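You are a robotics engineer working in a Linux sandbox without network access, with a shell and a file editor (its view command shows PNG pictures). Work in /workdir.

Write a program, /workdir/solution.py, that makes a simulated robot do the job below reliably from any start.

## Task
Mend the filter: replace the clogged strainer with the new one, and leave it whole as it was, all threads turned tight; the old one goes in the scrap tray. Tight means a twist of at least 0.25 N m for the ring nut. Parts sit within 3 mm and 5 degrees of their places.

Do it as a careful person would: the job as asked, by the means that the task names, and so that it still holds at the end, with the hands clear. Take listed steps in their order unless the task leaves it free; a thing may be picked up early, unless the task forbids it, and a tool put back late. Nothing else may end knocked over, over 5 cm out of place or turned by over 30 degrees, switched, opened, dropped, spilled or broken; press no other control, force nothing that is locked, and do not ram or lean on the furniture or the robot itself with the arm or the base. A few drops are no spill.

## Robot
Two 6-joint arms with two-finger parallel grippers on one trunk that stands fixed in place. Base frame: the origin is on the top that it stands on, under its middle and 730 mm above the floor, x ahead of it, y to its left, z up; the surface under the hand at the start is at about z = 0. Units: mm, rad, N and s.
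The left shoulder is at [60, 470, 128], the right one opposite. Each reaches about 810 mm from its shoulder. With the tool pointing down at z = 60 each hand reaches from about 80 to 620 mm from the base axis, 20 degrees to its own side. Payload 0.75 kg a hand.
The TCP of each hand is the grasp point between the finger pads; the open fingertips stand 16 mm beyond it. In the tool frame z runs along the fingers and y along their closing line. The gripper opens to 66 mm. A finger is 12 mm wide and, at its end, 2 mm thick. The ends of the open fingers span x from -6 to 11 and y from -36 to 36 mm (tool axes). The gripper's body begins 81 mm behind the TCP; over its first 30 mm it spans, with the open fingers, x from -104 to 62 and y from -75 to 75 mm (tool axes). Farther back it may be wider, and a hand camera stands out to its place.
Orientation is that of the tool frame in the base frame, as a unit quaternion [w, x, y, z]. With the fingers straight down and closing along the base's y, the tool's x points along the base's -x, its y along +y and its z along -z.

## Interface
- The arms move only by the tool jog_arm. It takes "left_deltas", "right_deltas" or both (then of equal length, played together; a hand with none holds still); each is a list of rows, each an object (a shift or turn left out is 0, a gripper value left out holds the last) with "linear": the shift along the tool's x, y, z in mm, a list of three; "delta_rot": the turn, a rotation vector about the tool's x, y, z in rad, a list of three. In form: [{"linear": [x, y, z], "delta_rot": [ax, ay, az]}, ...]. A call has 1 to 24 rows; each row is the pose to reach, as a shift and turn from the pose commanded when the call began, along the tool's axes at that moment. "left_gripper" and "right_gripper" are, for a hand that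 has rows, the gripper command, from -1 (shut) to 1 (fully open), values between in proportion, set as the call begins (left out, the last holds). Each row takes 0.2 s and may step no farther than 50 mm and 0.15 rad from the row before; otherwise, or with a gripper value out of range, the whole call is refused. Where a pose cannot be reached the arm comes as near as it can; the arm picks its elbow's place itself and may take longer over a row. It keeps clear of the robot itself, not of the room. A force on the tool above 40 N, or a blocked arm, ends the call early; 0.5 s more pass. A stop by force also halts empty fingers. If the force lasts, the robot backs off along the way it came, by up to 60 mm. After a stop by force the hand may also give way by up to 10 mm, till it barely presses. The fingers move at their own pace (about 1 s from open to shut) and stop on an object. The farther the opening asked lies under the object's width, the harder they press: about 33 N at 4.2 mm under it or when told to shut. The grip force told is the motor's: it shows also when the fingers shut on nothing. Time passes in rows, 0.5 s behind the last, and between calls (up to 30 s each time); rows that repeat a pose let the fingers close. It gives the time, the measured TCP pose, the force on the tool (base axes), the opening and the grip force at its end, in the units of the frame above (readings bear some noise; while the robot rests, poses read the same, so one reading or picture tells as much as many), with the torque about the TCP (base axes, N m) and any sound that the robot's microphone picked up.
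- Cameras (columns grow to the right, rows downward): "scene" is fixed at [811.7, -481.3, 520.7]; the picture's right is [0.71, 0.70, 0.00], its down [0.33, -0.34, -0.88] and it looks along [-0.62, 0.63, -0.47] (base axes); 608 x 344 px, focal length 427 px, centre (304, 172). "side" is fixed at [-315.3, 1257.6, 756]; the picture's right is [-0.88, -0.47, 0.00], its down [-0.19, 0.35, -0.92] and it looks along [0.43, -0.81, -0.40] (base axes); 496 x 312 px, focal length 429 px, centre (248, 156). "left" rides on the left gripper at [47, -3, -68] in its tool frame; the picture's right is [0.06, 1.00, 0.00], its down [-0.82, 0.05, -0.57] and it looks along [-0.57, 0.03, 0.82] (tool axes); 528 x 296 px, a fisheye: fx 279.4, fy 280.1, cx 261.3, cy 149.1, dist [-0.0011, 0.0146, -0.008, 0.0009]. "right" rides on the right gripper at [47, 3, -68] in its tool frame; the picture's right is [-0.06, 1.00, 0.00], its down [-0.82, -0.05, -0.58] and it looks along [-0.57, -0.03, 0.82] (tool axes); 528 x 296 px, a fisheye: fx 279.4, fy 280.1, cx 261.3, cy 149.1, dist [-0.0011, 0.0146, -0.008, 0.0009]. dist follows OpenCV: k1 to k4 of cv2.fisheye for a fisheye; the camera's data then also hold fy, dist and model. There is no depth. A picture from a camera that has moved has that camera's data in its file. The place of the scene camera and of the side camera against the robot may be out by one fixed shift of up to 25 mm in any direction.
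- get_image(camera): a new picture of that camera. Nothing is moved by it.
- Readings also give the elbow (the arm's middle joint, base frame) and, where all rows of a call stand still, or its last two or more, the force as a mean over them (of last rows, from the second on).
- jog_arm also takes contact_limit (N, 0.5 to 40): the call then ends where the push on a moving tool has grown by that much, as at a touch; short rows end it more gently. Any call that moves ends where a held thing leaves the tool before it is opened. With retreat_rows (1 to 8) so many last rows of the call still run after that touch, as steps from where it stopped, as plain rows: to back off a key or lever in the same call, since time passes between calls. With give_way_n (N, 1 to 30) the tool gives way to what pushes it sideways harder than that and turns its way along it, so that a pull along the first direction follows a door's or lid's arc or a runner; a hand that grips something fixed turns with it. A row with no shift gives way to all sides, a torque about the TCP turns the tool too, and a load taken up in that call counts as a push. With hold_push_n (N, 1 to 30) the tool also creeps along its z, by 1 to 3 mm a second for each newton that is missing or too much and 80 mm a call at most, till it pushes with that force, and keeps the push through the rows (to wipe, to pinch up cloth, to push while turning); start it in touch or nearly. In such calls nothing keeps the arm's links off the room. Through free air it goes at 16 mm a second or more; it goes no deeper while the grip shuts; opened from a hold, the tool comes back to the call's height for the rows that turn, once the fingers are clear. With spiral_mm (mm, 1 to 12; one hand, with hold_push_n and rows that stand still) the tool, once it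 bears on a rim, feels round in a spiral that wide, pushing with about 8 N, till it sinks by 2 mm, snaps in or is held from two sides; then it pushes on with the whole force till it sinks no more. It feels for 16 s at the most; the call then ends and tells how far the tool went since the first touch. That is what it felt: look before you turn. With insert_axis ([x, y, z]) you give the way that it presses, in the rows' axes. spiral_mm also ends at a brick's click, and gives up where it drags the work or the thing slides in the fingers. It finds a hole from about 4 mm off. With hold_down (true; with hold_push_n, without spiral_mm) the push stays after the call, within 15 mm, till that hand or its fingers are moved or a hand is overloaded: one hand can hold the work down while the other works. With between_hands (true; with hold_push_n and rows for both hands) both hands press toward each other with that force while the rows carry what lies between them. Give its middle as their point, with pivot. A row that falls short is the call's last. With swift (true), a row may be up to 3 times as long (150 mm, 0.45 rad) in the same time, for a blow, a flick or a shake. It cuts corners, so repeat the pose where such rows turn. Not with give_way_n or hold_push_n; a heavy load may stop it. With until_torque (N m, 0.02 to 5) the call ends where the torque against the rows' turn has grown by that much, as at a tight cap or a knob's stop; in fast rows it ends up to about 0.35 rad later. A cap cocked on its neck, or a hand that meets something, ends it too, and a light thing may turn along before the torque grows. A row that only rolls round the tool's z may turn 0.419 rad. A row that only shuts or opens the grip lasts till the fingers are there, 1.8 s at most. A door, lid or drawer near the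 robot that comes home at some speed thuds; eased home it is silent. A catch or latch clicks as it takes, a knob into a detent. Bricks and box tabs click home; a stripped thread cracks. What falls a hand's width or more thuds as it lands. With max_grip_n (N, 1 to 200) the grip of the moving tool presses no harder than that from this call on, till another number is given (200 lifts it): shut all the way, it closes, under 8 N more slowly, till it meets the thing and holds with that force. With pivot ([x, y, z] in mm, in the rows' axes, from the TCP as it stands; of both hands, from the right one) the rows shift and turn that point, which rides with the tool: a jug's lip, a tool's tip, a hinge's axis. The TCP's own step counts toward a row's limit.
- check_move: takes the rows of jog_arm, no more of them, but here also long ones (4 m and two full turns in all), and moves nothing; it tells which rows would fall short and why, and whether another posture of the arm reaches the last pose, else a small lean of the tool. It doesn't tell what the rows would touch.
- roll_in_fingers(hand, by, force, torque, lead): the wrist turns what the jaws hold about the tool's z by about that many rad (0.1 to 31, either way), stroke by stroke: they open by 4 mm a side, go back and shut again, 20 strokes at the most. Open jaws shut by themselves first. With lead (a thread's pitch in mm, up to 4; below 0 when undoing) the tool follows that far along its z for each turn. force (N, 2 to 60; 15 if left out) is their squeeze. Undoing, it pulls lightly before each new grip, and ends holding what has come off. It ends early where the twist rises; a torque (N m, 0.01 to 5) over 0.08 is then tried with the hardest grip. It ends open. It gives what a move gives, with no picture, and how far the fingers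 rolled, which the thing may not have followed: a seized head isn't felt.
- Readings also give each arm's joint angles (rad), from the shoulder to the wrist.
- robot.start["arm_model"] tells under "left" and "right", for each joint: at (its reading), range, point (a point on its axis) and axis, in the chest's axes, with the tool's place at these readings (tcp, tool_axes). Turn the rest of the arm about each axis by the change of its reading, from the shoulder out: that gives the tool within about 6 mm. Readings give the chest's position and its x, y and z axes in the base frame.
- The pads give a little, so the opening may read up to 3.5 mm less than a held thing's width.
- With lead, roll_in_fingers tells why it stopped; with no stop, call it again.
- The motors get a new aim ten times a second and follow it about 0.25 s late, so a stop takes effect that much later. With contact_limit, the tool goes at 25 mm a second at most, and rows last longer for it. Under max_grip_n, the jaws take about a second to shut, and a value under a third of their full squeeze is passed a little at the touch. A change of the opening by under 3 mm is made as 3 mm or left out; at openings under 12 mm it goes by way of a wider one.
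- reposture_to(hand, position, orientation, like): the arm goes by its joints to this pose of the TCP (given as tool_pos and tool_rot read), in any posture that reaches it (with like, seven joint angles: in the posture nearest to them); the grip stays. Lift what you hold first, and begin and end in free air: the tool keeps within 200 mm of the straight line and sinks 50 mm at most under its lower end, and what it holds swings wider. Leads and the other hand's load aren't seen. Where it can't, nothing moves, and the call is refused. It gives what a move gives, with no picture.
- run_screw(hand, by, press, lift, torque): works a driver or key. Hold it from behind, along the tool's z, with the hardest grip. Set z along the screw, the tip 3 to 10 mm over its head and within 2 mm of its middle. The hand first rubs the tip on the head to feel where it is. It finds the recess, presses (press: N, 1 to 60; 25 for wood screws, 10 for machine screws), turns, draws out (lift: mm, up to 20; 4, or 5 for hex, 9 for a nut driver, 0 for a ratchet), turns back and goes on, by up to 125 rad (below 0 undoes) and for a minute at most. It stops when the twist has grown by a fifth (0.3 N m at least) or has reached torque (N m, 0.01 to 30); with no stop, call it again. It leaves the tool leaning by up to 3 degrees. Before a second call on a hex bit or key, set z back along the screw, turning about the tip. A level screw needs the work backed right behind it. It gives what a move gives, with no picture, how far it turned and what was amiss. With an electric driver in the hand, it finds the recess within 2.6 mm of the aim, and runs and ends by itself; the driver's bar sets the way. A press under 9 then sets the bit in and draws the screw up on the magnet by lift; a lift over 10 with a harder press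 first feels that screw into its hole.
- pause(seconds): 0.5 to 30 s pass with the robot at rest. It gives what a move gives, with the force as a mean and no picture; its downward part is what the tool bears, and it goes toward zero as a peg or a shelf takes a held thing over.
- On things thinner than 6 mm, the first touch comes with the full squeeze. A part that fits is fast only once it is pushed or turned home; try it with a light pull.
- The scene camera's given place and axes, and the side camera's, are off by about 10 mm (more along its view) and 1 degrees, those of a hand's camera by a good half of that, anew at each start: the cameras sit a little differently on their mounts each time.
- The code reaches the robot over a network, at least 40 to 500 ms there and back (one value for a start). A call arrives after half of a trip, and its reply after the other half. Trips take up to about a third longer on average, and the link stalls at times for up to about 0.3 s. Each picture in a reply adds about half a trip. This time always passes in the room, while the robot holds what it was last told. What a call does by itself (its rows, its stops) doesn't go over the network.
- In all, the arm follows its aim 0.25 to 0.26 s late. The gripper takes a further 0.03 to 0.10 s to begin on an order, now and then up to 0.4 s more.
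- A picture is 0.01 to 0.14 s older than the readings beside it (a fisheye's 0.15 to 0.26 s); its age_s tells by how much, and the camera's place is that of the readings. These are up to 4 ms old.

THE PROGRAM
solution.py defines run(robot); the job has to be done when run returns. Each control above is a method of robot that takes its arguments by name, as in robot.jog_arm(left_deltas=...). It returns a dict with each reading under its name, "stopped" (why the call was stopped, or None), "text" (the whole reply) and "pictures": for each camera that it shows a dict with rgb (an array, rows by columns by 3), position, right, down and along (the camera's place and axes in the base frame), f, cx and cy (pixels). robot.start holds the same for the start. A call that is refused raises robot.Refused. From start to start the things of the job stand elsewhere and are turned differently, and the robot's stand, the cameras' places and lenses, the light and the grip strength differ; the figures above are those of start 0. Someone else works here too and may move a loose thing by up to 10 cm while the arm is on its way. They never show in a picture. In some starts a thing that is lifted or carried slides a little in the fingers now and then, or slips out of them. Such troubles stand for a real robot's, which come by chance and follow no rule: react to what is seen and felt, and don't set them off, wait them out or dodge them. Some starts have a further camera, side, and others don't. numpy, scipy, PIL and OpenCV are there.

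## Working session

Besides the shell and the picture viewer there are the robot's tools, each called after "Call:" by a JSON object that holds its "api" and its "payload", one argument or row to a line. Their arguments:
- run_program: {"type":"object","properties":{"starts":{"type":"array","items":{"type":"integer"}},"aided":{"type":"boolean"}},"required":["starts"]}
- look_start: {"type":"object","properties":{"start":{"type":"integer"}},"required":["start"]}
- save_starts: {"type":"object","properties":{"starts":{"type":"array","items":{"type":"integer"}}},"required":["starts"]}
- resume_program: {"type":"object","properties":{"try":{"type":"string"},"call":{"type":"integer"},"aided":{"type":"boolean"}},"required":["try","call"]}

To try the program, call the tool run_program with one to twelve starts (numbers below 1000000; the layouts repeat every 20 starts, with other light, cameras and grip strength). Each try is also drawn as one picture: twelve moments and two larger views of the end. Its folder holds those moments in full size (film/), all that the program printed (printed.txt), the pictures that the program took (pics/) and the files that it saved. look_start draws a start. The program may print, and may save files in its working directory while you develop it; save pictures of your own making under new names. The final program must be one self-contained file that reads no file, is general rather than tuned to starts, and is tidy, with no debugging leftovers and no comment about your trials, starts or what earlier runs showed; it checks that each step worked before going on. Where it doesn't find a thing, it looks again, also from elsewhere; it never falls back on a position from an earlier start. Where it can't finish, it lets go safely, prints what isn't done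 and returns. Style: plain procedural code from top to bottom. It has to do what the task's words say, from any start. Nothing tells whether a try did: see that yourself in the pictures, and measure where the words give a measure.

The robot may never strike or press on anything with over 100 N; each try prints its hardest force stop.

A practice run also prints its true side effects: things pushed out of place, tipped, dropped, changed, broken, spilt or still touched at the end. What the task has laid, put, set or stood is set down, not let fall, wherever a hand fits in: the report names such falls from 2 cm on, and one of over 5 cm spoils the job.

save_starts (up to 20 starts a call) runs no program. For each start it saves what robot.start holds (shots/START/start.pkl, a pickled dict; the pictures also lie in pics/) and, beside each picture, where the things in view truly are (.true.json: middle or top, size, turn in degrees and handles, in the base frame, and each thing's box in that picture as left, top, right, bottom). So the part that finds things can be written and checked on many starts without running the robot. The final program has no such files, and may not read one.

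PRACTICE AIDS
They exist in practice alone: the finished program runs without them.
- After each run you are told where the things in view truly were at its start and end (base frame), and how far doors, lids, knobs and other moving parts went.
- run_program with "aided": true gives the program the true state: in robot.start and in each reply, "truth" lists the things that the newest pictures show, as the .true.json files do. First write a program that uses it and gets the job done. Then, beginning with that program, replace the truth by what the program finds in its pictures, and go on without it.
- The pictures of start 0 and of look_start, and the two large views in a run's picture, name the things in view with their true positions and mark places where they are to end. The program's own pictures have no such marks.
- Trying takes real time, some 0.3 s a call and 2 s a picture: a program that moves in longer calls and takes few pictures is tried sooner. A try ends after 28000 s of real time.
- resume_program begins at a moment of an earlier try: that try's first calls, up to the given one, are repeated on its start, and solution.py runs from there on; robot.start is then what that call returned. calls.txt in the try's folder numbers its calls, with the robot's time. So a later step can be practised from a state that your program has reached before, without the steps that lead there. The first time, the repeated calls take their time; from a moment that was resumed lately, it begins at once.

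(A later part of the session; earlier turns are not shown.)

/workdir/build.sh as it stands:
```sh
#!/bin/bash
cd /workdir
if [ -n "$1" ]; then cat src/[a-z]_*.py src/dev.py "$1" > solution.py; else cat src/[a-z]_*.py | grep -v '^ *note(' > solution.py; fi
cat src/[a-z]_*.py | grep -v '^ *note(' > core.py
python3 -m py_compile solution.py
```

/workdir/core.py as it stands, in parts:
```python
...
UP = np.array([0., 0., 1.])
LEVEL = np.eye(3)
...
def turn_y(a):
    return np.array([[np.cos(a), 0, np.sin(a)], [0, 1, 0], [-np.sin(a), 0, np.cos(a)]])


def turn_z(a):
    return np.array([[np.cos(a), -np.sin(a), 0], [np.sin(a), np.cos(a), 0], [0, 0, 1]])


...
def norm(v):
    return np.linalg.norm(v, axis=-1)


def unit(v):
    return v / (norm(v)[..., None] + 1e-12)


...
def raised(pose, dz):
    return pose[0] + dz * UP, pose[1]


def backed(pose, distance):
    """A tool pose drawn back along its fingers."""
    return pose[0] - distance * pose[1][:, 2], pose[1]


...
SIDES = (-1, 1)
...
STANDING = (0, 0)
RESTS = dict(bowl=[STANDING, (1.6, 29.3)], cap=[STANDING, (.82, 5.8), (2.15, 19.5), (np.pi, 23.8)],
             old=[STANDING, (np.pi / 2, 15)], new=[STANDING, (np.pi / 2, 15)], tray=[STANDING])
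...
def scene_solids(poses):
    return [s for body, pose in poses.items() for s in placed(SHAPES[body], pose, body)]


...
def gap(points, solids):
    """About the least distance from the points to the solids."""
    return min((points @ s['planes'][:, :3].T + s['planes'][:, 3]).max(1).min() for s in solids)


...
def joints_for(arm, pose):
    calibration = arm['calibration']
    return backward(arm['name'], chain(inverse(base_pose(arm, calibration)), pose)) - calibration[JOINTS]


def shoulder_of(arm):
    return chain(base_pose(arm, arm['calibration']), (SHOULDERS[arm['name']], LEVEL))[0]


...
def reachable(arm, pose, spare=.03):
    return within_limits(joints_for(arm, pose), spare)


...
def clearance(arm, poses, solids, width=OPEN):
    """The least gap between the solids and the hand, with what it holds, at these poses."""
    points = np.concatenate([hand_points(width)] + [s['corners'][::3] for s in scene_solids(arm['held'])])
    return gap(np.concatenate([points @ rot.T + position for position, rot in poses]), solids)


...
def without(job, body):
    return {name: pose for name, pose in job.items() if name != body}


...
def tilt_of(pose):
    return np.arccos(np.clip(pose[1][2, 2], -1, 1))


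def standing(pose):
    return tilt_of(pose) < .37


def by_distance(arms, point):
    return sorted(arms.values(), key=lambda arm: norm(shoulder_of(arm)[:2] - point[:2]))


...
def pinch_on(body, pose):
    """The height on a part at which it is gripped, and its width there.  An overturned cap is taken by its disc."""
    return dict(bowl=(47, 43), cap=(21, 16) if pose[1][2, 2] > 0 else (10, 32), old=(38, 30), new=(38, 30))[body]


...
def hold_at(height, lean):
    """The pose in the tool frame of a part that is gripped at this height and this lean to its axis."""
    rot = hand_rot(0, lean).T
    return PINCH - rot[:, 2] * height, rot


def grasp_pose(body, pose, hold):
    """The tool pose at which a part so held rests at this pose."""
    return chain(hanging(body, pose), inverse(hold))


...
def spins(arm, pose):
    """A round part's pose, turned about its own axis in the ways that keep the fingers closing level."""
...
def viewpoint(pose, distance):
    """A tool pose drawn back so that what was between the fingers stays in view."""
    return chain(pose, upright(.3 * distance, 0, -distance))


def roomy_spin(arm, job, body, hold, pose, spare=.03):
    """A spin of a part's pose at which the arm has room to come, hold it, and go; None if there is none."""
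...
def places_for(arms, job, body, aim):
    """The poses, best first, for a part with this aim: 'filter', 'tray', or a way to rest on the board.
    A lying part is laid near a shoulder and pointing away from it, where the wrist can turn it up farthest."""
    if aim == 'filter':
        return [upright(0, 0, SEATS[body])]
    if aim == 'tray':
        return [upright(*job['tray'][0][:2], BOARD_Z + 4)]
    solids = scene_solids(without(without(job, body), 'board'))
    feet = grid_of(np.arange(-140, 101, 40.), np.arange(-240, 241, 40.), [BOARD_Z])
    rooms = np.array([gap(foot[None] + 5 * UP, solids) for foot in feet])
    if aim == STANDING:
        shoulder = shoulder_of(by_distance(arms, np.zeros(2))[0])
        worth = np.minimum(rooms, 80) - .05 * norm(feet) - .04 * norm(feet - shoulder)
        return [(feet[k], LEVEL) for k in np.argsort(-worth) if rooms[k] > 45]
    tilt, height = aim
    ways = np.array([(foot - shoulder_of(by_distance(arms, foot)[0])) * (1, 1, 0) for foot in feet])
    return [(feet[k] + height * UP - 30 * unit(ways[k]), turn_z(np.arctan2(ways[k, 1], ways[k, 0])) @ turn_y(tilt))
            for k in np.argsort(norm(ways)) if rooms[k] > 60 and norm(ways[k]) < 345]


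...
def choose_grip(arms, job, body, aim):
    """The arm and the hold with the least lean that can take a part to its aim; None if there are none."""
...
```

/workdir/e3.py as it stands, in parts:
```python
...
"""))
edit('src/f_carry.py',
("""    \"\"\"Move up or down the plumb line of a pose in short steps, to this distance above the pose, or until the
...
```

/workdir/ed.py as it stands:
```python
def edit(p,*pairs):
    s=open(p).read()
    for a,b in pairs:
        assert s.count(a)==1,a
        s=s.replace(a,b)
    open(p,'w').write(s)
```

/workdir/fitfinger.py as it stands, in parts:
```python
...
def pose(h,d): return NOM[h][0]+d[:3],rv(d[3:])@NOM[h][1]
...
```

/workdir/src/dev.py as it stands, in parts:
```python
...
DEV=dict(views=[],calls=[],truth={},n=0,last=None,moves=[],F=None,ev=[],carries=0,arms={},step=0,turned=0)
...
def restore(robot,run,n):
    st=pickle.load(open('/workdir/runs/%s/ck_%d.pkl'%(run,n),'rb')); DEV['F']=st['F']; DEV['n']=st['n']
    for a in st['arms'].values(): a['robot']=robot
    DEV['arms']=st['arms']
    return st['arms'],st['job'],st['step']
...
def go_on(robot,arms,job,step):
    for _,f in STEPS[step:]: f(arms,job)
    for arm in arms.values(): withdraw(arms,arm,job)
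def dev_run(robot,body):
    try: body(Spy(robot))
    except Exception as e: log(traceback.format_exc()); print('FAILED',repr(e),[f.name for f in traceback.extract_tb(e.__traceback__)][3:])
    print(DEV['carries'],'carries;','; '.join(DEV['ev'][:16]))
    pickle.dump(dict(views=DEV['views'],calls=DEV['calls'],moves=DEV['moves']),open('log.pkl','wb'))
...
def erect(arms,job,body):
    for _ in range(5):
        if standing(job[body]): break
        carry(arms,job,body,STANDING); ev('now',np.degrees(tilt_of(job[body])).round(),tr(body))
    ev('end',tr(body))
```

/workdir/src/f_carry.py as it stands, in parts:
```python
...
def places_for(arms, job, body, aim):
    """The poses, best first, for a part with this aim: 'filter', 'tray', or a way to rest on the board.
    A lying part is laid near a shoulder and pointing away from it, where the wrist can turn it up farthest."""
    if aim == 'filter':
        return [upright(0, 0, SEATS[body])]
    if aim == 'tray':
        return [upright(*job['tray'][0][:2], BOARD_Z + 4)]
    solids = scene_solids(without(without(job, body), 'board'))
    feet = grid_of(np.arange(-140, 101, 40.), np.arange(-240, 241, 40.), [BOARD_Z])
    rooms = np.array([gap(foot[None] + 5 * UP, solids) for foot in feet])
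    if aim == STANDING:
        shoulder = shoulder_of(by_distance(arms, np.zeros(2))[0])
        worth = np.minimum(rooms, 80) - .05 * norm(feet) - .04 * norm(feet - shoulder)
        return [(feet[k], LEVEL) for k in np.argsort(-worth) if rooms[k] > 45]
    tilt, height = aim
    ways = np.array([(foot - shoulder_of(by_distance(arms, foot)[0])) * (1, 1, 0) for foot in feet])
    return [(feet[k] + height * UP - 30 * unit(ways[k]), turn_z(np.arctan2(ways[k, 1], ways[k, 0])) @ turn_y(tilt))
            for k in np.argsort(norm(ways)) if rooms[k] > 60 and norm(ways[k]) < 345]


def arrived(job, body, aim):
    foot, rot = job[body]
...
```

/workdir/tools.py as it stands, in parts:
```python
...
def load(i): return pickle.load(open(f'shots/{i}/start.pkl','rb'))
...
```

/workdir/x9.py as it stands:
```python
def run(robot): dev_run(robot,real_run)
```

```bash
cd /workdir; grep -n "" runs/027_start74/log.txt | awk -F'#' '{split($2,a," "); if (a[1]>=303 && a[1]<=372) print}' | cut -c1-190
```

```text
142:#303 EVENT DROP cap from [-98.0 200.0  93.0]
143:#304   mv l 3 at [-80.3 195.5 159.9] miss [-0.4  0.4 -0.6] 0.1 w 66.1 Fz -5.8 
144:#304 find cap [-98.4 199.6  12.0]
145:#305   mv l 11 at [-169.6  264.4  237.4] miss [-0.4 -0.3 -0.6] 0.2 w 66.1 Fz 3.6 
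146:#306 look 22 l True at [-169.8  264.7  237.0] corr [-0.2  0.3 -0.4] [-0.0 -0.0  0.0]
147:#306 spot cap True [-165.7  220.9   31.1] cap[-156.0  218.0   13.0] y-128 t125
148:#307   mv l 7 at [-187.3  258.0  149.3] miss [-0.5  0.0  0.1] 0.1 w 66.1 Fz 4.2 
149:#308 look 23 l True at [-187.8  257.6  149.1] corr [-0.5 -0.4 -0.2] [-0.0 -0.0  0.1]
150:#308 spot cap True [-165.5  221.7   30.5] cap[-156.0  218.0   13.0] y-128 t125
151:#308 EVENT found cap 2
152:#308 EVENT -> cap[-156.0  218.0   13.0] y-128 t125
153:#308 EVENT seen [-156.0  218.3   11.9] 123.0
154:#308 checkpoint 2
155:#308 checkpoint 2
156:#308 CARRY cap (0, 0)
157:#308 pick left cap lean 133
158:#309   mv l 11 at [-178.6  226.1   79.9] miss [-0.0 -0.3 -0.1] 0.3 w 50.1 Fz 5.0 
159:#310 look 24 l True at [-178.6  226.4   80.1] corr [-0.1  0.3  0.2] [ 0.1 -0.0 -0.0]
160:#310 spot cap True [-166.2  221.5   30.9] cap[-156.0  218.0   13.0] y-128 t125
161:#311   mv l 3 at [-167.8  221.1   53.5] miss [-1.0 -0.5 -0.4] 0.2 w 50.1 Fz 4.7 
162:#312 look 25 l True at [-167.8  221.3   53.6] corr [-0.0  0.2  0.1] [0.0 0.0 0.0]
163:#312 spot cap True [-166.6  221.8   31.8] cap[-156.0  218.0   13.0] y-128 t125
164:#313   mv l 1 at [-159.1  220.7   40.9] miss [ 0.3  1.1 -1.5] 0.2 w 50.1 Fz 2.6 
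165:#314   mv l 1 at [-159.9  219.2   36.2] miss [-1.5 -0.2 -0.3] 0.3 w 50.1 Fz -0.4 
166:#315   mv l 1 at [-158.8  218.0   36.3] miss [-0.4 -1.3 -0.5] 0.2 w 50.1 Fz -0.3 
167:#316   mv l 1 at [-157.9  218.8   36.8] miss [ 0.5 -0.6  0.3] 0.3 w 50.1 Fz -2.0 
168:#317   mv l 1 at [-157.8  220.9   36.2] miss [ 0.6  1.4 -0.0] 0.2 w 50.1 Fz -2.2 
169:#318   mv l 1 at [-158.1  220.0   36.9] miss [0.2 0.7 0.2] 0.5 w 50.1 Fz -4.0 
170:#319   mv l 1 at [-159.1  219.4   36.1] miss [-0.7  0.0 -0.4] 0.4 w 50.1 Fz 1.8 
171:#320   mv l 1 at [-158.6  219.2   36.1] miss [-0.4  0.1 -0.5] 0.3 w 50.1 Fz -0.1 
172:#321 look 26 l True at [-158.6  219.2   36.1] corr [0.1 0.0 0.0] [-0.0 -0.0 -0.0]
173:#321 spot cap True [-166.4  222.4   31.7] cap[-156.0  218.0   13.0] y-128 t125
174:#323   mv l 1 at [-159.2  218.5   38.5] miss [-1.1 -0.2 -0.8] 0.3 w 30.2 Fz -7.8 cap[-158.0  217.0   15.0] y-128 t125
175:#324   mv l 1 at [-158.8  217.7   41.5] miss [-0.7 -1.0 -0.1] 0.3 w 30.2 Fz -7.0 cap[-157.0  217.0   18.0] y-128 t124
176:#325   mv l 1 at [-158.4  219.5   44.1] miss [-0.3  0.8 -0.3] 0.2 w 30.2 Fz -6.8 cap[-157.0  218.0   21.0] y-128 t124
177:#326   mv l 1 at [-159.0  217.1   47.5] miss [-0.9 -1.7  0.4] 0.6 w 30.2 Fz -7.0 cap[-158.0  216.0   24.0] y-129 t125
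178:#327   mv l 2 at [-158.6  219.3   63.3] miss [-0.5  0.6 -1.0] 0.2 w 30.2 Fz -5.0 cap[-157.0  218.0   40.0] y-128 t124
179:#328 look 27 l True at [-158.6  219.2   63.2] corr [ 0.0 -0.2 -0.1] [-0.0 -0.0  0.0]
180:#328 hold cap prior [-167.2  221.7   58.5] [ 46.1 -13.5] seen (array([-167.2,  221.7,   58.4]), array([ 45.7, -13.4])) cap[-157.0  218.0   40.0] y-128 t124
181:#329   mv l 11 at [-156.3  254.1   64.0] miss [-0.7  0.0 -0.4] 0.2 w 30.2 Fz 0.4 cap[-155.0  252.0   41.0] y-154 t124
182:#330 look 28 l True at [-156.4  253.7   64.1] corr [-0.0 -0.4  0.0] [0.0 0.0 0.0]
183:#330 hold cap prior [-163.0  259.7   59.2] [ 35.5 -32.1] seen (array([-162.8,  259.6,   59.1]), array([ 35.3, -31.9])) cap[-155.0  252.0   41.0] y-154 t124
184:#331   mv l 1 at [-155.8  255.4   52.0] miss [ 0.0  1.1 -0.5] 0.3 w 30.2 Fz 5.5 cap[-154.0  254.0   29.0] y-153 t123
185:#332   mv l 1 at [-157.3  255.7   46.6] miss [-1.5  1.3 -2.0] 0.4 w 30.2 Fz -0.4 cap[-156.0  254.0   23.0] y-154 t124
186:#333   mv l 1 at [-156.0  253.6   43.1] miss [-0.2 -0.7 -0.5] 0.3 w 30.2 Fz 5.1 cap[-155.0  252.0   20.0] y-153 t123
187:#334   mv l 1 at [-156.0  254.1   39.8] miss [-0.2 -0.2 -0.3] 0.3 w 30.2 Fz 4.4 cap[-155.0  253.0   16.0] y-153 t123
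188:#335   mv l 1 at [-156.1  254.6   36.5] miss [-0.2  0.3 -0.3] 0.2 w 30.2 Fz 4.4 cap[-155.0  253.0   13.0] y-153 t123
189:#336   mv l 1 at [-155.7  254.3   36.0] miss [ 0.1 -0.0  2.5] 0.1 w 30.2 Fz 24.9 cap[-154.0  253.0   13.0] y-154 t124
190:#336 put cap -0.5331583202442545 cap[-154.0  253.0   13.0] y-154 t124
191:#339   mv l 2 at [-160.1  258.0   63.6] miss [-0.7  0.5 -0.5] 0.2 w 50.4 Fz -7.0 
192:#340   mv l 2 at [-172.5  269.3   80.5] miss [ 0.0 -0.1 -0.8] 0.2 w 50.4 Fz -0.7 
193:#341 look 29 l True at [-172.6  269.4   80.4] corr [-0.1  0.1 -0.1] [-0.0 -0.0  0.0]
194:#341 spot cap True [-162.8  259.8   31.0] cap[-155.0  253.0   13.0] y-154 t124
195:#341 EVENT now 123.0 cap[-155.0  253.0   13.0] y-154 t124
196:#341 checkpoint 2
197:#341 CARRY cap (0, 0)
198:#341 pick left cap lean 133
199:#342   mv l 2 at [-174.6  268.9   79.8] miss [-1.2  0.0 -0.7] 0.2 w 50.4 Fz -3.1 
200:#343 look 30 l True at [-174.6  268.6   79.7] corr [ 0.0 -0.2 -0.1] [ 0.0 -0.0  0.0]
201:#343 spot cap True [-162.9  259.4   30.7] cap[-155.0  253.0   13.0] y-154 t124
202:#344   mv l 3 at [-164.2  259.6   53.8] miss [-0.9 -0.2  0.0] 0.2 w 50.4 Fz 5.6 
203:#345 look 31 l True at [-164.3  259.5   53.5] corr [-0.0 -0.1 -0.3] [-0.0 -0.0  0.0]
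204:#345 spot cap True [-162.8  259.5   30.8] cap[-155.0  253.0   13.0] y-154 t124
205:#346   mv l 1 at [-157.0  255.0   40.7] miss [ 0.0  0.3 -0.7] 0.1 w 50.4 Fz 1.6 
206:#347   mv l 1 at [-156.7  253.6   35.3] miss [-0.4 -0.4 -0.1] 0.2 w 50.4 Fz -0.4 
207:#348   mv l 1 at [-156.2  253.5   34.9] miss [ 0.1 -0.5 -0.4] 0.3 w 50.4 Fz -0.5 
208:#349 look 32 l True at [-156.1  253.6   35.0] corr [0.1 0.1 0.1] [ 0.0  0.0 -0.0]
209:#349 spot cap True [-162.4  260.2   30.9] cap[-155.0  253.0   13.0] y-154 t124
210:#350   mv l 1 at [-155.3  254.9   35.3] miss [ 0.5  0.2 -0.3] 0.2 w 50.4 Fz -1.7 
211:#352   mv l 1 at [-155.8  254.2   37.4] miss [-1.1  0.5 -1.0] 0.2 w 30.2 Fz -6.8 cap[-155.0  254.0   15.0] y-153 t125
212:#353   mv l 1 at [-155.2  253.6   40.4] miss [-0.5 -0.1  0.1] 0.2 w 30.2 Fz -6.8 cap[-155.0  253.0   18.0] y-153 t125
213:#354   mv l 1 at [-154.5  253.3   43.7] miss [ 0.2 -0.4  0.3] 0.4 w 30.2 Fz -7.0 cap[-154.0  253.0   21.0] y-153 t124
214:#355   mv l 1 at [-155.0  253.2   46.6] miss [-0.3 -0.5 -0.1] 0.6 w 30.2 Fz -7.2 cap[-154.0  253.0   24.0] y-154 t125
215:#356   mv l 2 at [-154.8  254.0   63.0] miss [-0.1  0.3 -0.4] 0.2 w 30.2 Fz -7.4 cap[-154.0  253.0   40.0] y-153 t125
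216:#357 look 33 l True at [-154.7  254.1   63.0] corr [ 0.0  0.1 -0.0] [-0.0 -0.0  0.0]
217:#357 hold cap prior [-162.6  260.4   58.5] [ 37.1 -30.1] seen (array([-162.2,  259.9,   58.3]), array([ 36.5, -29.6])) cap[-154.0  253.0   40.0] y-153 t125
218:#358   mv l 2 at [-154.9  253.2   64.0] miss [ 0.5 -0.6 -0.5] 0.1 w 30.2 Fz 0.8 cap[-154.0  252.0   42.0] y-156 t123
219:#359 look 34 l True at [-154.9  253.2   63.9] corr [ 0.1  0.1 -0.0] [-0.0 -0.0  0.0]
220:#359 hold cap prior [-161.8  259.5   59.0] [ 35.6 -32.1] seen (array([-161.8,  259.4,   59.2]), array([ 35.3, -31.9])) cap[-154.0  252.0   42.0] y-156 t123
221:#360   mv l 1 at [-156.0  254.5   51.2] miss [-0.5  0.6 -1.1] 0.2 w 30.2 Fz 3.8 cap[-155.0  253.0   29.0] y-156 t122
222:#361   mv l 1 at [-155.0  253.5   47.8] miss [ 0.4 -0.4 -0.5] 0.6 w 30.2 Fz 4.4 cap[-154.0  252.0   25.0] y-155 t122
223:#362   mv l 1 at [-155.0  254.1   44.1] miss [ 0.4  0.2 -0.7] 0.3 w 30.2 Fz 4.6 cap[-154.0  253.0   22.0] y-155 t122
224:#363   mv l 1 at [-155.5  253.9   40.5] miss [ 0.0 -0.0 -0.6] 0.2 w 30.2 Fz 5.1 cap[-155.0  253.0   18.0] y-155 t122
225:#364   mv l 1 at [-155.5  253.3   36.9] miss [-0.0 -0.6 -0.7] 0.5 w 30.2 Fz 5.0 cap[-155.0  252.0   14.0] y-155 t122
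226:#365   mv l 1 at [-155.2  252.8   35.2] miss [ 0.3 -1.1  1.3] 0.2 w 30.2 Fz 15.4 cap[-155.0  252.0   13.0] y-156 t124
227:#366   mv l 1 at [-155.0  252.4   34.8] miss [ 0.5 -1.5  2.6] 0.5 w 30.2 Fz 27.4 cap[-154.0  251.0   13.0] y-156 t124
228:#366 put cap -1.572161440555412 cap[-154.0  251.0   13.0] y-156 t124
229:#369   mv l 2 at [-160.2  257.7   62.9] miss [-0.7  0.3 -0.9] 0.2 w 50.4 Fz -5.4 
230:#370   mv l 2 at [-172.1  269.0   80.1] miss [ 0.7 -0.5 -0.6] 0.3 w 50.4 Fz -0.7 
231:#371 look 35 l True at [-172.6  269.0   80.0] corr [-0.4  0.0 -0.1] [-0.0 -0.0  0.0]
232:#371 spot cap True [-162.5  258.7   30.8] cap[-155.0  251.0   13.0] y-156 t124
233:#371 EVENT now 123.0 cap[-155.0  251.0   13.0] y-156 t124
234:#371 checkpoint 2
235:#371 CARRY cap (0, 0)
236:#371 pick left cap lean 133
237:#372   mv l 2 at [-173.0  268.6   78.4] miss [-0.1  0.7 -1.9] 0.1 w 50.4 Fz -3.2 
```

View /workdir/runs/027_start74/film.png

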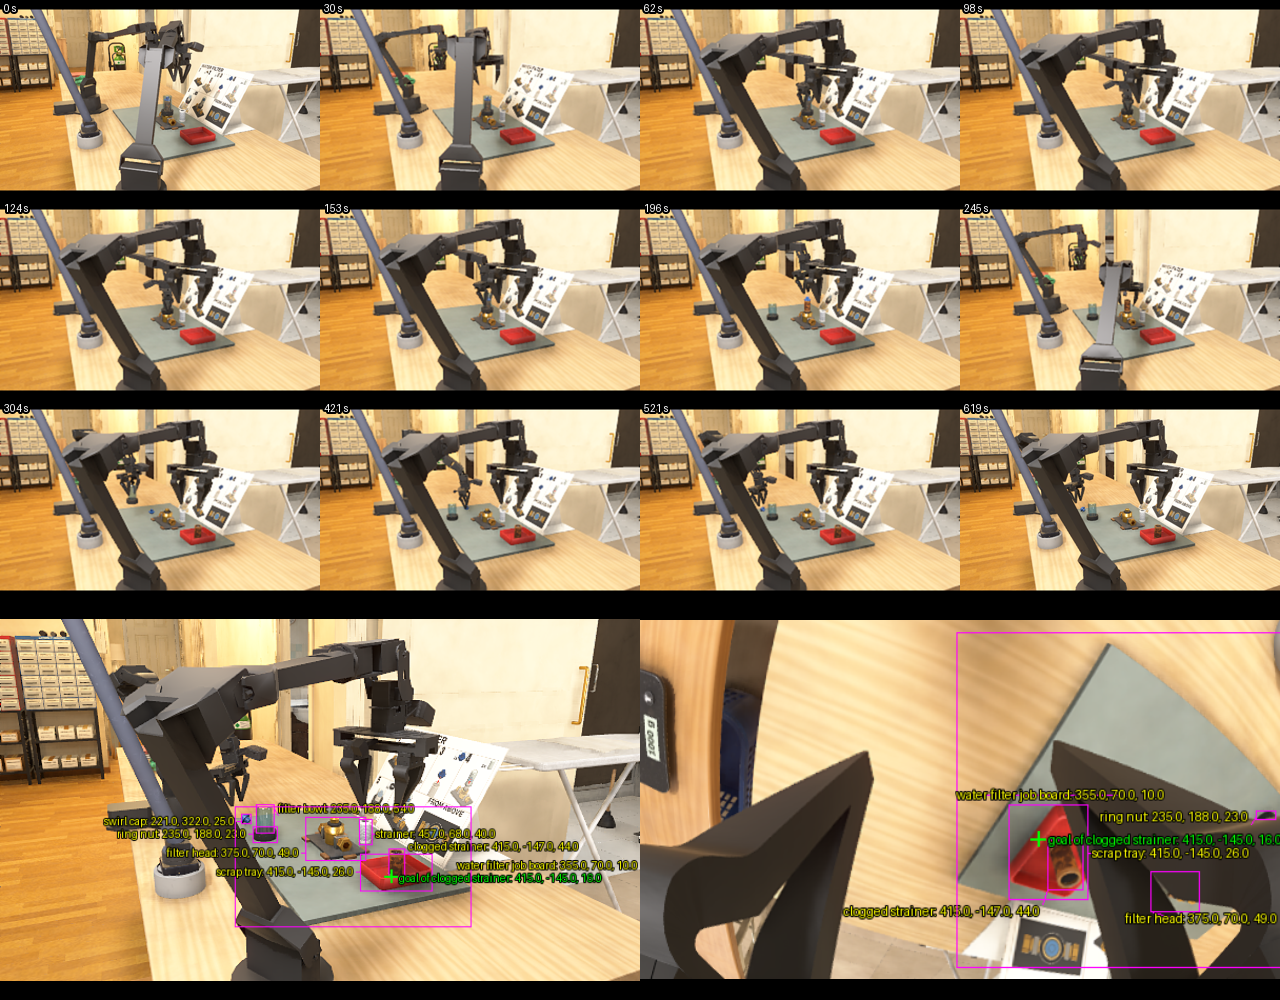

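```bash
cd /workdir; cat t23.py; cat > t31.py <<'E'
from core import *
import pickle
np.set_printoptions(suppress=True,linewidth=200,precision=2)
st=pickle.load(open('runs/027_start74/ck_341.pkl','rb')); arms,job=st['arms'],st['job']
body='cap'; pose=job[body]; arm=arms['left']
print(shoulder_of(arm),pose[0],pose[1][:,2])
floors=scene_solids(dict(board=job['board']))
for aim in RESTS['cap'][:2]:
  places=places_for(arms,job,body,aim); print(aim,len(places))
  for lean in np.radians(np.arange(-60,61,10)):
    for side in SIDES:
        hold=hold_at(pinch_on(body,pose)[0],lean+side*tilt_of(pose))
        a=roomy_spin(arm,job,body,hold,pose,.07) is not None
        b=sum(roomy_spin(arm,job,body,hold,p,.07) is not None for p in places[:12])
        info=[]
        for spin in spins(arm,pose):
            g=grasp_pose(body,spin,hold)
            if g[1][2,2]<-.4: info.append((joints_for(arm,g),round(clearance(dict(arm,held={}),[g],floors),1)))
        print(round(np.degrees(lean)),side,a,b,info)
E
python3 t31.py
```

```text
from t19 import *
rng=np.random.default_rng(int(sys.argv[1]))
for body,k in (('new',1),('bowl',1),('cap',1),('cap',2),('cap',3)):
    C=collections.Counter(); t=time.time()
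    for i in range(20):
        F=(rng.choice([275,325,375]),rng.choice([-80,-30,20,70])); arms=mkarms(F); job=mkjob()
        if F[1]<0: job['cap']=upright(-140,-240,12); job['bowl']=upright(-140,-120,12)
        while True:
            xy=rng.uniform((-170,-200),(110,260)); tilt,h=RESTS[body][k]; az=rng.uniform(-np.pi,np.pi)
            job[body]=(np.r_[xy,12+h],turn_z(az)@turn_y(tilt))
            if gap(np.concatenate([s['corners'] for s in scene_solids({body:job[body]})]),scene_solids(without(without(job,body),'board')))>20: break
        n=0
        while not standing(job[body]) and n<6:
            for aim in [way for way in RESTS[body] if way[0] < tilt_of(job[body]) + .4]:
                r=choose_grip(arms,job,body,aim)
                if r: break
            if not r: n='none%d'%n; break
            job[body]=next(filter(None,(roomy_spin(r[0],job,body,r[1],p) for p in places_for(arms,job,body,aim)))); n+=1
        C[n]+=1
    print(body,k,dict(C),'%.1fs each'%((time.time()-t)/20))
[-317.73  399.79  127.72] [-162.83  259.83   30.96] [ 0.64 -0.54 -0.55]
(0, 0) 38
-60 -1 False 0 [(array([-0.83, -0.24,  2.95,  2.93,  0.54, -3.07]), np.float64(3.5)), (array([-0.89,  0.21,  3.02,  2.96,  1.16, -0.05]), np.float64(-7.7))]
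-60 1 False 0 [(array([-0.72,  0.73,  1.69, -0.02,  1.78, -0.04]), np.float64(-7.7))]
-50 -1 False 0 [(array([-0.91,  0.48,  3.03,  2.95,  1.5 ,  3.03]), np.float64(-9.0)), (array([-0.82, -0.31,  2.92,  2.89,  0.38,  0.12]), np.float64(2.8))]
-50 1 False 0 [(array([-0.72,  0.61,  1.78, -0.02,  1.64, -0.04]), np.float64(-2.8))]
-40 -1 False 0 [(array([-0.78, -0.39,  2.81,  1.12,  0.08,  1.93]), np.float64(6.3))]
-40 1 False 0 [(array([-0.72,  0.49,  1.87, -0.02,  1.5 , -0.04]), np.float64(6.3))]
-30 -1 False 0 [(array([-0.76, -0.34,  2.68,  0.09,  0.3 ,  2.97]), np.float64(6.3))]
-30 1 False 0 [(array([-0.72,  0.36,  1.97, -0.02,  1.35, -0.04]), np.float64(6.3))]
-20 -1 False 0 [(array([-0.74, -0.26,  2.56,  0.02,  0.51,  3.05]), np.float64(6.5))]
-20 1 False 0 [(array([-0.72,  0.24,  2.08, -0.02,  1.2 , -0.04]), np.float64(6.5))]
-10 -1 False 0 [(array([-0.74, -0.15,  2.44, -0.  ,  0.7 ,  3.07]), np.float64(6.9))]
-10 1 False 0 [(array([-0.73,  0.11,  2.19, -0.01,  1.04, -0.05]), np.float64(6.9))]
0 -1 False 0 [(array([-0.73, -0.03,  2.32, -0.01,  0.87,  3.09]), np.float64(7.5))]
0 1 True 0 [(array([-0.73, -0.01,  2.31, -0.01,  0.87, -0.05]), np.float64(7.5))]
10 -1 False 0 [(array([-0.73,  0.1 ,  2.2 , -0.01,  1.04,  3.09]), np.float64(6.2))]
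10 1 True 0 [(array([-0.74, -0.13,  2.42, -0.  ,  0.7 , -0.07]), np.float64(6.2))]
20 -1 False 0 [(array([-0.72,  0.22,  2.09, -0.02,  1.2 ,  3.1 ]), np.float64(5.1))]
20 1 True 0 [(array([-0.74, -0.24,  2.55,  0.02,  0.51, -0.09]), np.float64(5.1))]
30 -1 False 0 [(array([-0.72,  0.35,  1.98, -0.02,  1.35,  3.1 ]), np.float64(4.3))]
30 1 False 0 [(array([-0.76, -0.34,  2.67,  0.08,  0.31, -0.16]), np.float64(4.3))]
40 -1 False 0 [(array([-0.72,  0.48,  1.88, -0.02,  1.5 ,  3.1 ]), np.float64(3.7))]
40 1 False 0 [(array([-0.78, -0.39,  2.79,  0.91,  0.08, -1.  ]), np.float64(3.7))]
50 -1 False 0 [(array([-0.72,  0.6 ,  1.79, -0.02,  1.65,  3.1 ]), np.float64(-0.7))]
50 1 False 0 [(array([-0.81, -0.33,  2.91,  2.88,  0.35, -3.  ]), np.float64(3.5)), (array([-0.93,  0.61,  3.03,  2.94,  1.62, -0.14]), np.float64(-6.0))]
60 -1 False 0 [(array([-0.72,  0.72,  1.7 , -0.02,  1.79,  3.1 ]), np.float64(-5.2))]
60 1 False 0 [(array([-0.88,  0.11,  3.01,  2.96,  1.05,  3.11]), np.float64(-5.2)), (array([-0.84, -0.2 ,  2.96,  2.94,  0.59,  0.06]), np.float64(-5.9))]
(0.82, 5.8) 7
-60 -1 False 0 [(array([-0.83, -0.24,  2.95,  2.93,  0.54, -3.07]), np.float64(3.5)), (array([-0.89,  0.21,  3.02,  2.96,  1.16, -0.05]), np.float64(-7.7))]
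-60 1 False 6 [(array([-0.72,  0.73,  1.69, -0.02,  1.78, -0.04]), np.float64(-7.7))]
-50 -1 False 0 [(array([-0.91,  0.48,  3.03,  2.95,  1.5 ,  3.03]), np.float64(-9.0)), (array([-0.82, -0.31,  2.92,  2.89,  0.38,  0.12]), np.float64(2.8))]
-50 1 False 0 [(array([-0.72,  0.61,  1.78, -0.02,  1.64, -0.04]), np.float64(-2.8))]
-40 -1 False 0 [(array([-0.78, -0.39,  2.81,  1.12,  0.08,  1.93]), np.float64(6.3))]
-40 1 False 0 [(array([-0.72,  0.49,  1.87, -0.02,  1.5 , -0.04]), np.float64(6.3))]
-30 -1 False 0 [(array([-0.76, -0.34,  2.68,  0.09,  0.3 ,  2.97]), np.float64(6.3))]
-30 1 False 0 [(array([-0.72,  0.36,  1.97, -0.02,  1.35, -0.04]), np.float64(6.3))]
-20 -1 False 0 [(array([-0.74, -0.26,  2.56,  0.02,  0.51,  3.05]), np.float64(6.5))]
-20 1 False 0 [(array([-0.72,  0.24,  2.08, -0.02,  1.2 , -0.04]), np.float64(6.5))]
-10 -1 False 0 [(array([-0.74, -0.15,  2.44, -0.  ,  0.7 ,  3.07]), np.float64(6.9))]
-10 1 False 0 [(array([-0.73,  0.11,  2.19, -0.01,  1.04, -0.05]), np.float64(6.9))]
0 -1 False 0 [(array([-0.73, -0.03,  2.32, -0.01,  0.87,  3.09]), np.float64(7.5))]
0 1 True 0 [(array([-0.73, -0.01,  2.31, -0.01,  0.87, -0.05]), np.float64(7.5))]
10 -1 False 0 [(array([-0.73,  0.1 ,  2.2 , -0.01,  1.04,  3.09]), np.float64(6.2))]
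10 1 True 0 [(array([-0.74, -0.13,  2.42, -0.  ,  0.7 , -0.07]), np.float64(6.2))]
20 -1 False 0 [(array([-0.72,  0.22,  2.09, -0.02,  1.2 ,  3.1 ]), np.float64(5.1))]
20 1 True 0 [(array([-0.74, -0.24,  2.55,  0.02,  0.51, -0.09]), np.float64(5.1))]
30 -1 False 0 [(array([-0.72,  0.35,  1.98, -0.02,  1.35,  3.1 ]), np.float64(4.3))]
30 1 False 0 [(array([-0.76, -0.34,  2.67,  0.08,  0.31, -0.16]), np.float64(4.3))]
40 -1 False 0 [(array([-0.72,  0.48,  1.88, -0.02,  1.5 ,  3.1 ]), np.float64(3.7))]
40 1 False 0 [(array([-0.78, -0.39,  2.79,  0.91,  0.08, -1.  ]), np.float64(3.7))]
50 -1 False 0 [(array([-0.72,  0.6 ,  1.79, -0.02,  1.65,  3.1 ]), np.float64(-0.7))]
50 1 False 0 [(array([-0.81, -0.33,  2.91,  2.88,  0.35, -3.  ]), np.float64(3.5)), (array([-0.93,  0.61,  3.03,  2.94,  1.62, -0.14]), np.float64(-6.0))]
60 -1 False 0 [(array([-0.72,  0.72,  1.7 , -0.02,  1.79,  3.1 ]), np.float64(-5.2))]
60 1 False 0 [(array([-0.88,  0.11,  3.01,  2.96,  1.05,  3.11]), np.float64(-5.2)), (array([-0.84, -0.2 ,  2.96,  2.94,  0.59,  0.06]), np.float64(-5.9))]
```

```bash
cd /workdir; python3 - <<'E'
from ed import edit
edit('src/f_carry.py',
('''    A lying part is laid near a shoulder and pointing away from it, where the wrist can turn it up farthest."""''',
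 '''    A lying part is laid near a shoulder, pointing away from it and with room beyond it, for there the wrist can
    turn it up farthest."""'''),
('''            for k in np.argsort(norm(ways)) if rooms[k] > 60 and norm(ways[k]) < 345]
''','''            for k in np.argsort(norm(ways)) if rooms[k] > 60 and norm(ways[k]) < (345 if tilt > 1 else 520)
            and (tilt < 1 or gap(feet[k] + [110 * unit(ways[k]) + 60 * UP], solids) > 85)]
'''))
E
./build.sh; cat > t32.py <<'E'
from core import *
import pickle,sys,time
np.set_printoptions(suppress=True,linewidth=200,precision=2)
st=pickle.load(open('runs/027_start74/ck_308.pkl','rb')); arms,job=st['arms'],st['job']
body='cap'; n=0
while not standing(job[body]) and n<6:
    t=time.time()
    for aim in [way for way in RESTS[body] if way[0] < tilt_of(job[body]) + .4]:
        r=choose_grip(arms,job,body,aim)
        if r: break
    if not r: print('none'); break
    job[body]=next(filter(None,(roomy_spin(r[0],job,body,r[1],p) for p in places_for(arms,job,body,aim)))); n+=1
    print(aim,r[0]['name'],job[body][0],np.degrees(np.arctan2(-r[1][1][0,2],-r[1][1][2,2])),time.time()-t)
E
python3 t32.py; (timeout 550 python3 t23.py 1 > o1.txt & timeout 550 python3 t23.py 2 > o2.txt; wait); cat o1.txt o2.txt
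```

```text
(2.15, 19.5) left [-124.18  257.76   31.5 ] 133.18591888182337 3.4315009117126465
(2.15, 19.5) left [-124.18  257.76   31.5 ] 133.18592595312697 3.106985569000244
(2.15, 19.5) left [-124.18  257.76   31.5 ] 133.18592595312697 3.1254823207855225
(2.15, 19.5) left [-124.18  257.76   31.5 ] 133.18592595312697 3.0693166255950928
(2.15, 19.5) left [-124.18  257.76   31.5 ] 133.18592595312697 2.9817583560943604
(2.15, 19.5) left [-124.18  257.76   31.5 ] 133.18592595312697 3.0832247734069824
```

```bash
cd /workdir; cat > t31.py <<'E'
from core import *
import pickle
np.set_printoptions(suppress=True,linewidth=200,precision=2)
st=pickle.load(open('runs/027_start74/ck_341.pkl','rb')); arms,job=st['arms'],st['job']
body='cap'; arm=arms['left']
job[body]=places_for(arms,job,body,RESTS[body][2])[0]; pose=job[body]
print(shoulder_of(arm),pose[0],pose[1][:,2],{k:v[0] for k,v in job.items()})
floors=scene_solids(dict(board=job['board'])); solids=scene_solids(without(without(job,'board'),body))
aim=RESTS['cap'][1]
places=places_for(arms,job,body,aim); print(aim,len(places))
for lean in np.radians(np.arange(-55,-10,5)):
        side=1
        hold=hold_at(pinch_on(body,pose)[0],lean+side*tilt_of(pose))
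        a=roomy_spin(arm,job,body,hold,pose,.07) is not None
        b=sum(roomy_spin(arm,job,body,hold,p,.07) is not None for p in places)
        g=grasp_pose(body,pose,hold); ps=[g,raised(g,28),backed(g,28),viewpoint(g,48)]
        print(round(np.degrees(lean)),a,b,[reachable(arm,p,.07) for p in ps],[round(clearance(dict(arm,held={}),[p],floors),1) for p in ps],[round(clearance(dict(arm,held={}),[p],solids,50),1) for p in ps])
        g=grasp_pose(body,places[-1],hold); ps=[g,raised(g,28),backed(g,28),viewpoint(g,48)]
        print('     ',places[-1][0],[reachable(arm,p,.07) for p in ps],[round(clearance(dict(arm,held={}),[p],floors),1) for p in ps],[round(clearance(dict(arm,held={}),[p],solids,50),1) for p in ps])
E
python3 t31.py | sed 's/np.float64//g; s/np\.//g'
```

```text
[-317.73  399.79  127.72] [-124.19  257.75   31.5 ] [ 0.67 -0.5  -0.55] {'board': array([0., 0., 0.]), 'head': array([0., 0., 0.]), 'leaflet': array([0., 0., 0.]), 'tray': array([  40.8 , -212.13,   10.76]), 'new': array([82.15, -2.19, 11.88]), 'old': array([  40.96, -215.65,   15.44]), 'bowl': array([-140.19,  119.19,   12.17]), 'cap': array([-124.19,  257.75,   31.5 ])}
(0.82, 5.8) 25
-55 False 15 [True_, True_, True_, True_] [(-8.6), (7.4), (-4.5), (13.0)] [(15.7), (19.7), (7.8), (11.5)]
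      [-150.5 -108.1   17.8] [False_, False_, False_, False_] [(4.1), (32.1), (30.2), (43.7)] [(58.2), (66.3), (65.8), (77.2)]
-50 False 9 [True_, True_, True_, True_] [(-3.3), (19.3), (9.3), (26.2)] [(15.3), (26.0), (16.8), (16.4)]
      [-150.5 -108.1   17.8] [False_, False_, False_, False_] [(3.7), (31.7), (28.8), (40.4)] [(59.6), (66.6), (67.6), (75.3)]
-45 True 0 [True_, True_, True_, True_] [(3.4), (29.6), (17.8), (40.5)] [(20.3), (27.0), (18.1), (30.0)]
      [-150.5 -108.1   17.8] [False_, False_, False_, False_] [(3.3), (31.3), (27.3), (36.9)] [(61.0), (66.7), (69.4), (77.3)]
-40 True 0 [True_, True_, True_, True_] [(6.9), (34.9), (28.3), (52.9)] [(24.7), (27.0), (24.4), (32.9)]
      [-150.5 -108.1   17.8] [False_, False_, False_, False_] [(3.1), (31.1), (25.6), (33.3)] [(62.3), (66.5), (71.1), (79.3)]
-35 True 0 [True_, True_, True_, True_] [(6.8), (34.8), (29.8), (54.4)] [(24.8), (27.6), (29.9), (43.0)]
      [-150.5 -108.1   17.8] [False_, False_, False_, False_] [(2.8), (30.8), (23.9), (29.5)] [(61.2), (66.3), (70.7), (81.2)]
-30 True 0 [True_, True_, True_, True_] [(6.8), (34.8), (31.1), (55.6)] [(24.7), (29.7), (31.2), (45.6)]
      [-150.5 -108.1   17.8] [False_, False_, False_, False_] [(2.7), (30.7), (22.1), (25.5)] [(62.8), (67.3), (72.1), (85.2)]
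-25 True 0 [True_, True_, True_, True_] [(6.9), (34.9), (32.3), (56.5)] [(25.0), (31.3), (33.4), (46.1)]
      [-150.5 -108.1   17.8] [False_, False_, False_, False_] [(-3.5), (24.5), (14.0), (15.3)] [(64.4), (68.3), (74.6), (86.5)]
-20 True 0 [True_, True_, True_, True_] [(7.0), (35.0), (33.3), (57.1)] [(24.7), (34.3), (35.8), (49.5)]
      [-150.5 -108.1   17.8] [False_, False_, False_, False_] [(-0.1), (16.1), (3.7), (2.8)] [(66.0), (69.2), (77.4), (87.6)]
-15 True 0 [True_, True_, True_, True_] [(7.2), (35.2), (34.2), (57.3)] [(25.2), (37.4), (38.0), (51.7)]
      [-150.5 -108.1   17.8] [False_, False_, False_, False_] [(-8.0), (8.0), (-5.4), (-2.5)] [(68.8), (70.1), (78.7), (88.6)]
```

```bash
cd /workdir; python3 - <<'E'
from ed import edit
edit('src/f_carry.py',
('''    if aim == STANDING:
        shoulder = shoulder_of(by_distance(arms, np.zeros(2))[0])
        worth = np.minimum(rooms, 80) - .05 * norm(feet) - .04 * norm(feet - shoulder)
        return [(feet[k], LEVEL) for k in np.argsort(-worth) if rooms[k] > 45]
    tilt, height = aim
''','''    tilt, height = aim
    if tilt < 1:
        shoulder = shoulder_of(by_distance(arms, np.zeros(2))[0])
        best = np.argsort(.05 * norm(feet) + .04 * norm(feet - shoulder) - np.minimum(rooms, 80))
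        rots = [turn_z(heading) @ turn_y(tilt) for heading in np.arange(0, 6, np.pi / 4)] if tilt else [LEVEL]
        return [(feet[k] + height * UP, rot) for k in best if rooms[k] > 45 for rot in rots][:96]
'''),
('''            for k in np.argsort(norm(ways)) if rooms[k] > 60 and norm(ways[k]) < (345 if tilt > 1 else 520)
            and (tilt < 1 or gap(feet[k] + [110 * unit(ways[k]) + 60 * UP], solids) > 85)]
''','''            for k in np.argsort(norm(ways)) if rooms[k] > 60 and norm(ways[k]) < 345
            and gap(feet[k] + [110 * unit(ways[k]) + 60 * UP], solids) > 85]
'''))
E
./build.sh; python3 t32.py; (timeout 500 python3 -u t23.py 1 > o1.txt & timeout 500 python3 -u t23.py 2 > o2.txt; wait); cat o1.txt o2.txt
```

```text
(2.15, 19.5) left [-124.18  257.76   31.5 ] 133.18591888182337 4.673508644104004
(0.82, 5.8) left [-140.     0.    17.8] 98.185925953127 3.620119571685791
(0, 0) left [-20. 160.  12.] -36.9825392007275 0.08362865447998047
new 1 {'none0': 3, 1: 12, 2: 5} 2.1s each
bowl 1 {1: 17, 'none0': 3} 2.1s each
cap 1 {2: 1, 1: 18, 'none0': 1} 0.3s each
cap 2 {2: 15, 'none0': 4, 3: 1} 6.2s each
new 1 {1: 14, 2: 1, 'none0': 5} 1.6s each
bowl 1 {1: 19, 'none0': 1} 1.7s each
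cap 1 {1: 19, 2: 1} 0.2s each
cap 2 {2: 13, 3: 2, 'none0': 5} 7.3s each
```

```bash
cd /workdir; cat > x13.py <<'E'
def test(robot):
    arms,job,step=restore(robot,'027_start74',308); DEV['step']=2
    erect(arms,job,'cap')
    go_on(robot,arms,job,2)
def run(robot): dev_run(robot,test)
E
./build.sh x13.py
```

```text
(no output)
```

Call:
{"api": "resume_program", "payload": {
  "try": "027_start74",
  "call": 308,
  "aided": true
}}

```text
start 74: the program ran to its end; ended at 853 s after 324 calls; force stops 0; side effects: none; picture: runs/028_start74/film.png
truly, at the start (base frame, mm): strainer middle [457.0, 68.0, 40.0], turned -71.0 degrees; swirl cap middle [375.0, 70.0, 132.0], turned -90.0 degrees; filter bowl middle [375.0, 70.0, 109.0], turned -90.0 degrees; ring nut middle [375.0, 70.0, 67.0], turned -90.0 degrees; clogged strainer middle [375.0, 70.0, 101.0], turned -90.0 degrees; scrap tray top [415.0, -145.0, 16.0], turned -90.0 degrees; filter head middle [375.0, 70.0, 49.0], turned -90.0 degrees; scrap tray middle [415.0, -145.0, 26.0], turned -90.0 degrees; water filter job board middle [355.0, 70.0, 10.0], turned -90.0 degrees; leaflet middle [637.0, 70.0, 133.0], turned -90.0 degrees
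truly, at the end (base frame, mm): strainer middle [375.0, 70.0, 101.0], turned -77.0 degrees; swirl cap middle [376.0, 69.0, 132.0], turned 93.0 degrees; filter bowl middle [374.0, 70.0, 109.0], turned -9.0 degrees; ring nut middle [375.0, 70.0, 67.0], turned -8.0 degrees; clogged strainer middle [415.0, -147.0, 44.0], turned -91.0 degrees; scrap tray top [415.0, -145.0, 16.0], turned -90.0 degrees; scrap tray middle [415.0, -145.0, 26.0], turned -90.0 degrees; filter head middle [375.0, 70.0, 49.0], turned -90.0 degrees; water filter job board middle [355.0, 70.0, 10.0], turned -90.0 degrees
6 carries; #338 now 123.0 cap[-115.0  251.0   13.0] y-149 t124; #366 now 47.0 cap[-129.0   -1.0   15.0] y-64 t46; #397 now 0.0 cap[-19.0 160.0  12.0] y105 t0; #397 end cap[-19.0 160.0  12.0] y105 t0; #621 tight True 0.64 M0.56 in 19.88
```

```bash
cd /workdir; ./build.sh x9.py; rm -rf src_v3; cp -r src src_v3
```

```text
(no output)
```

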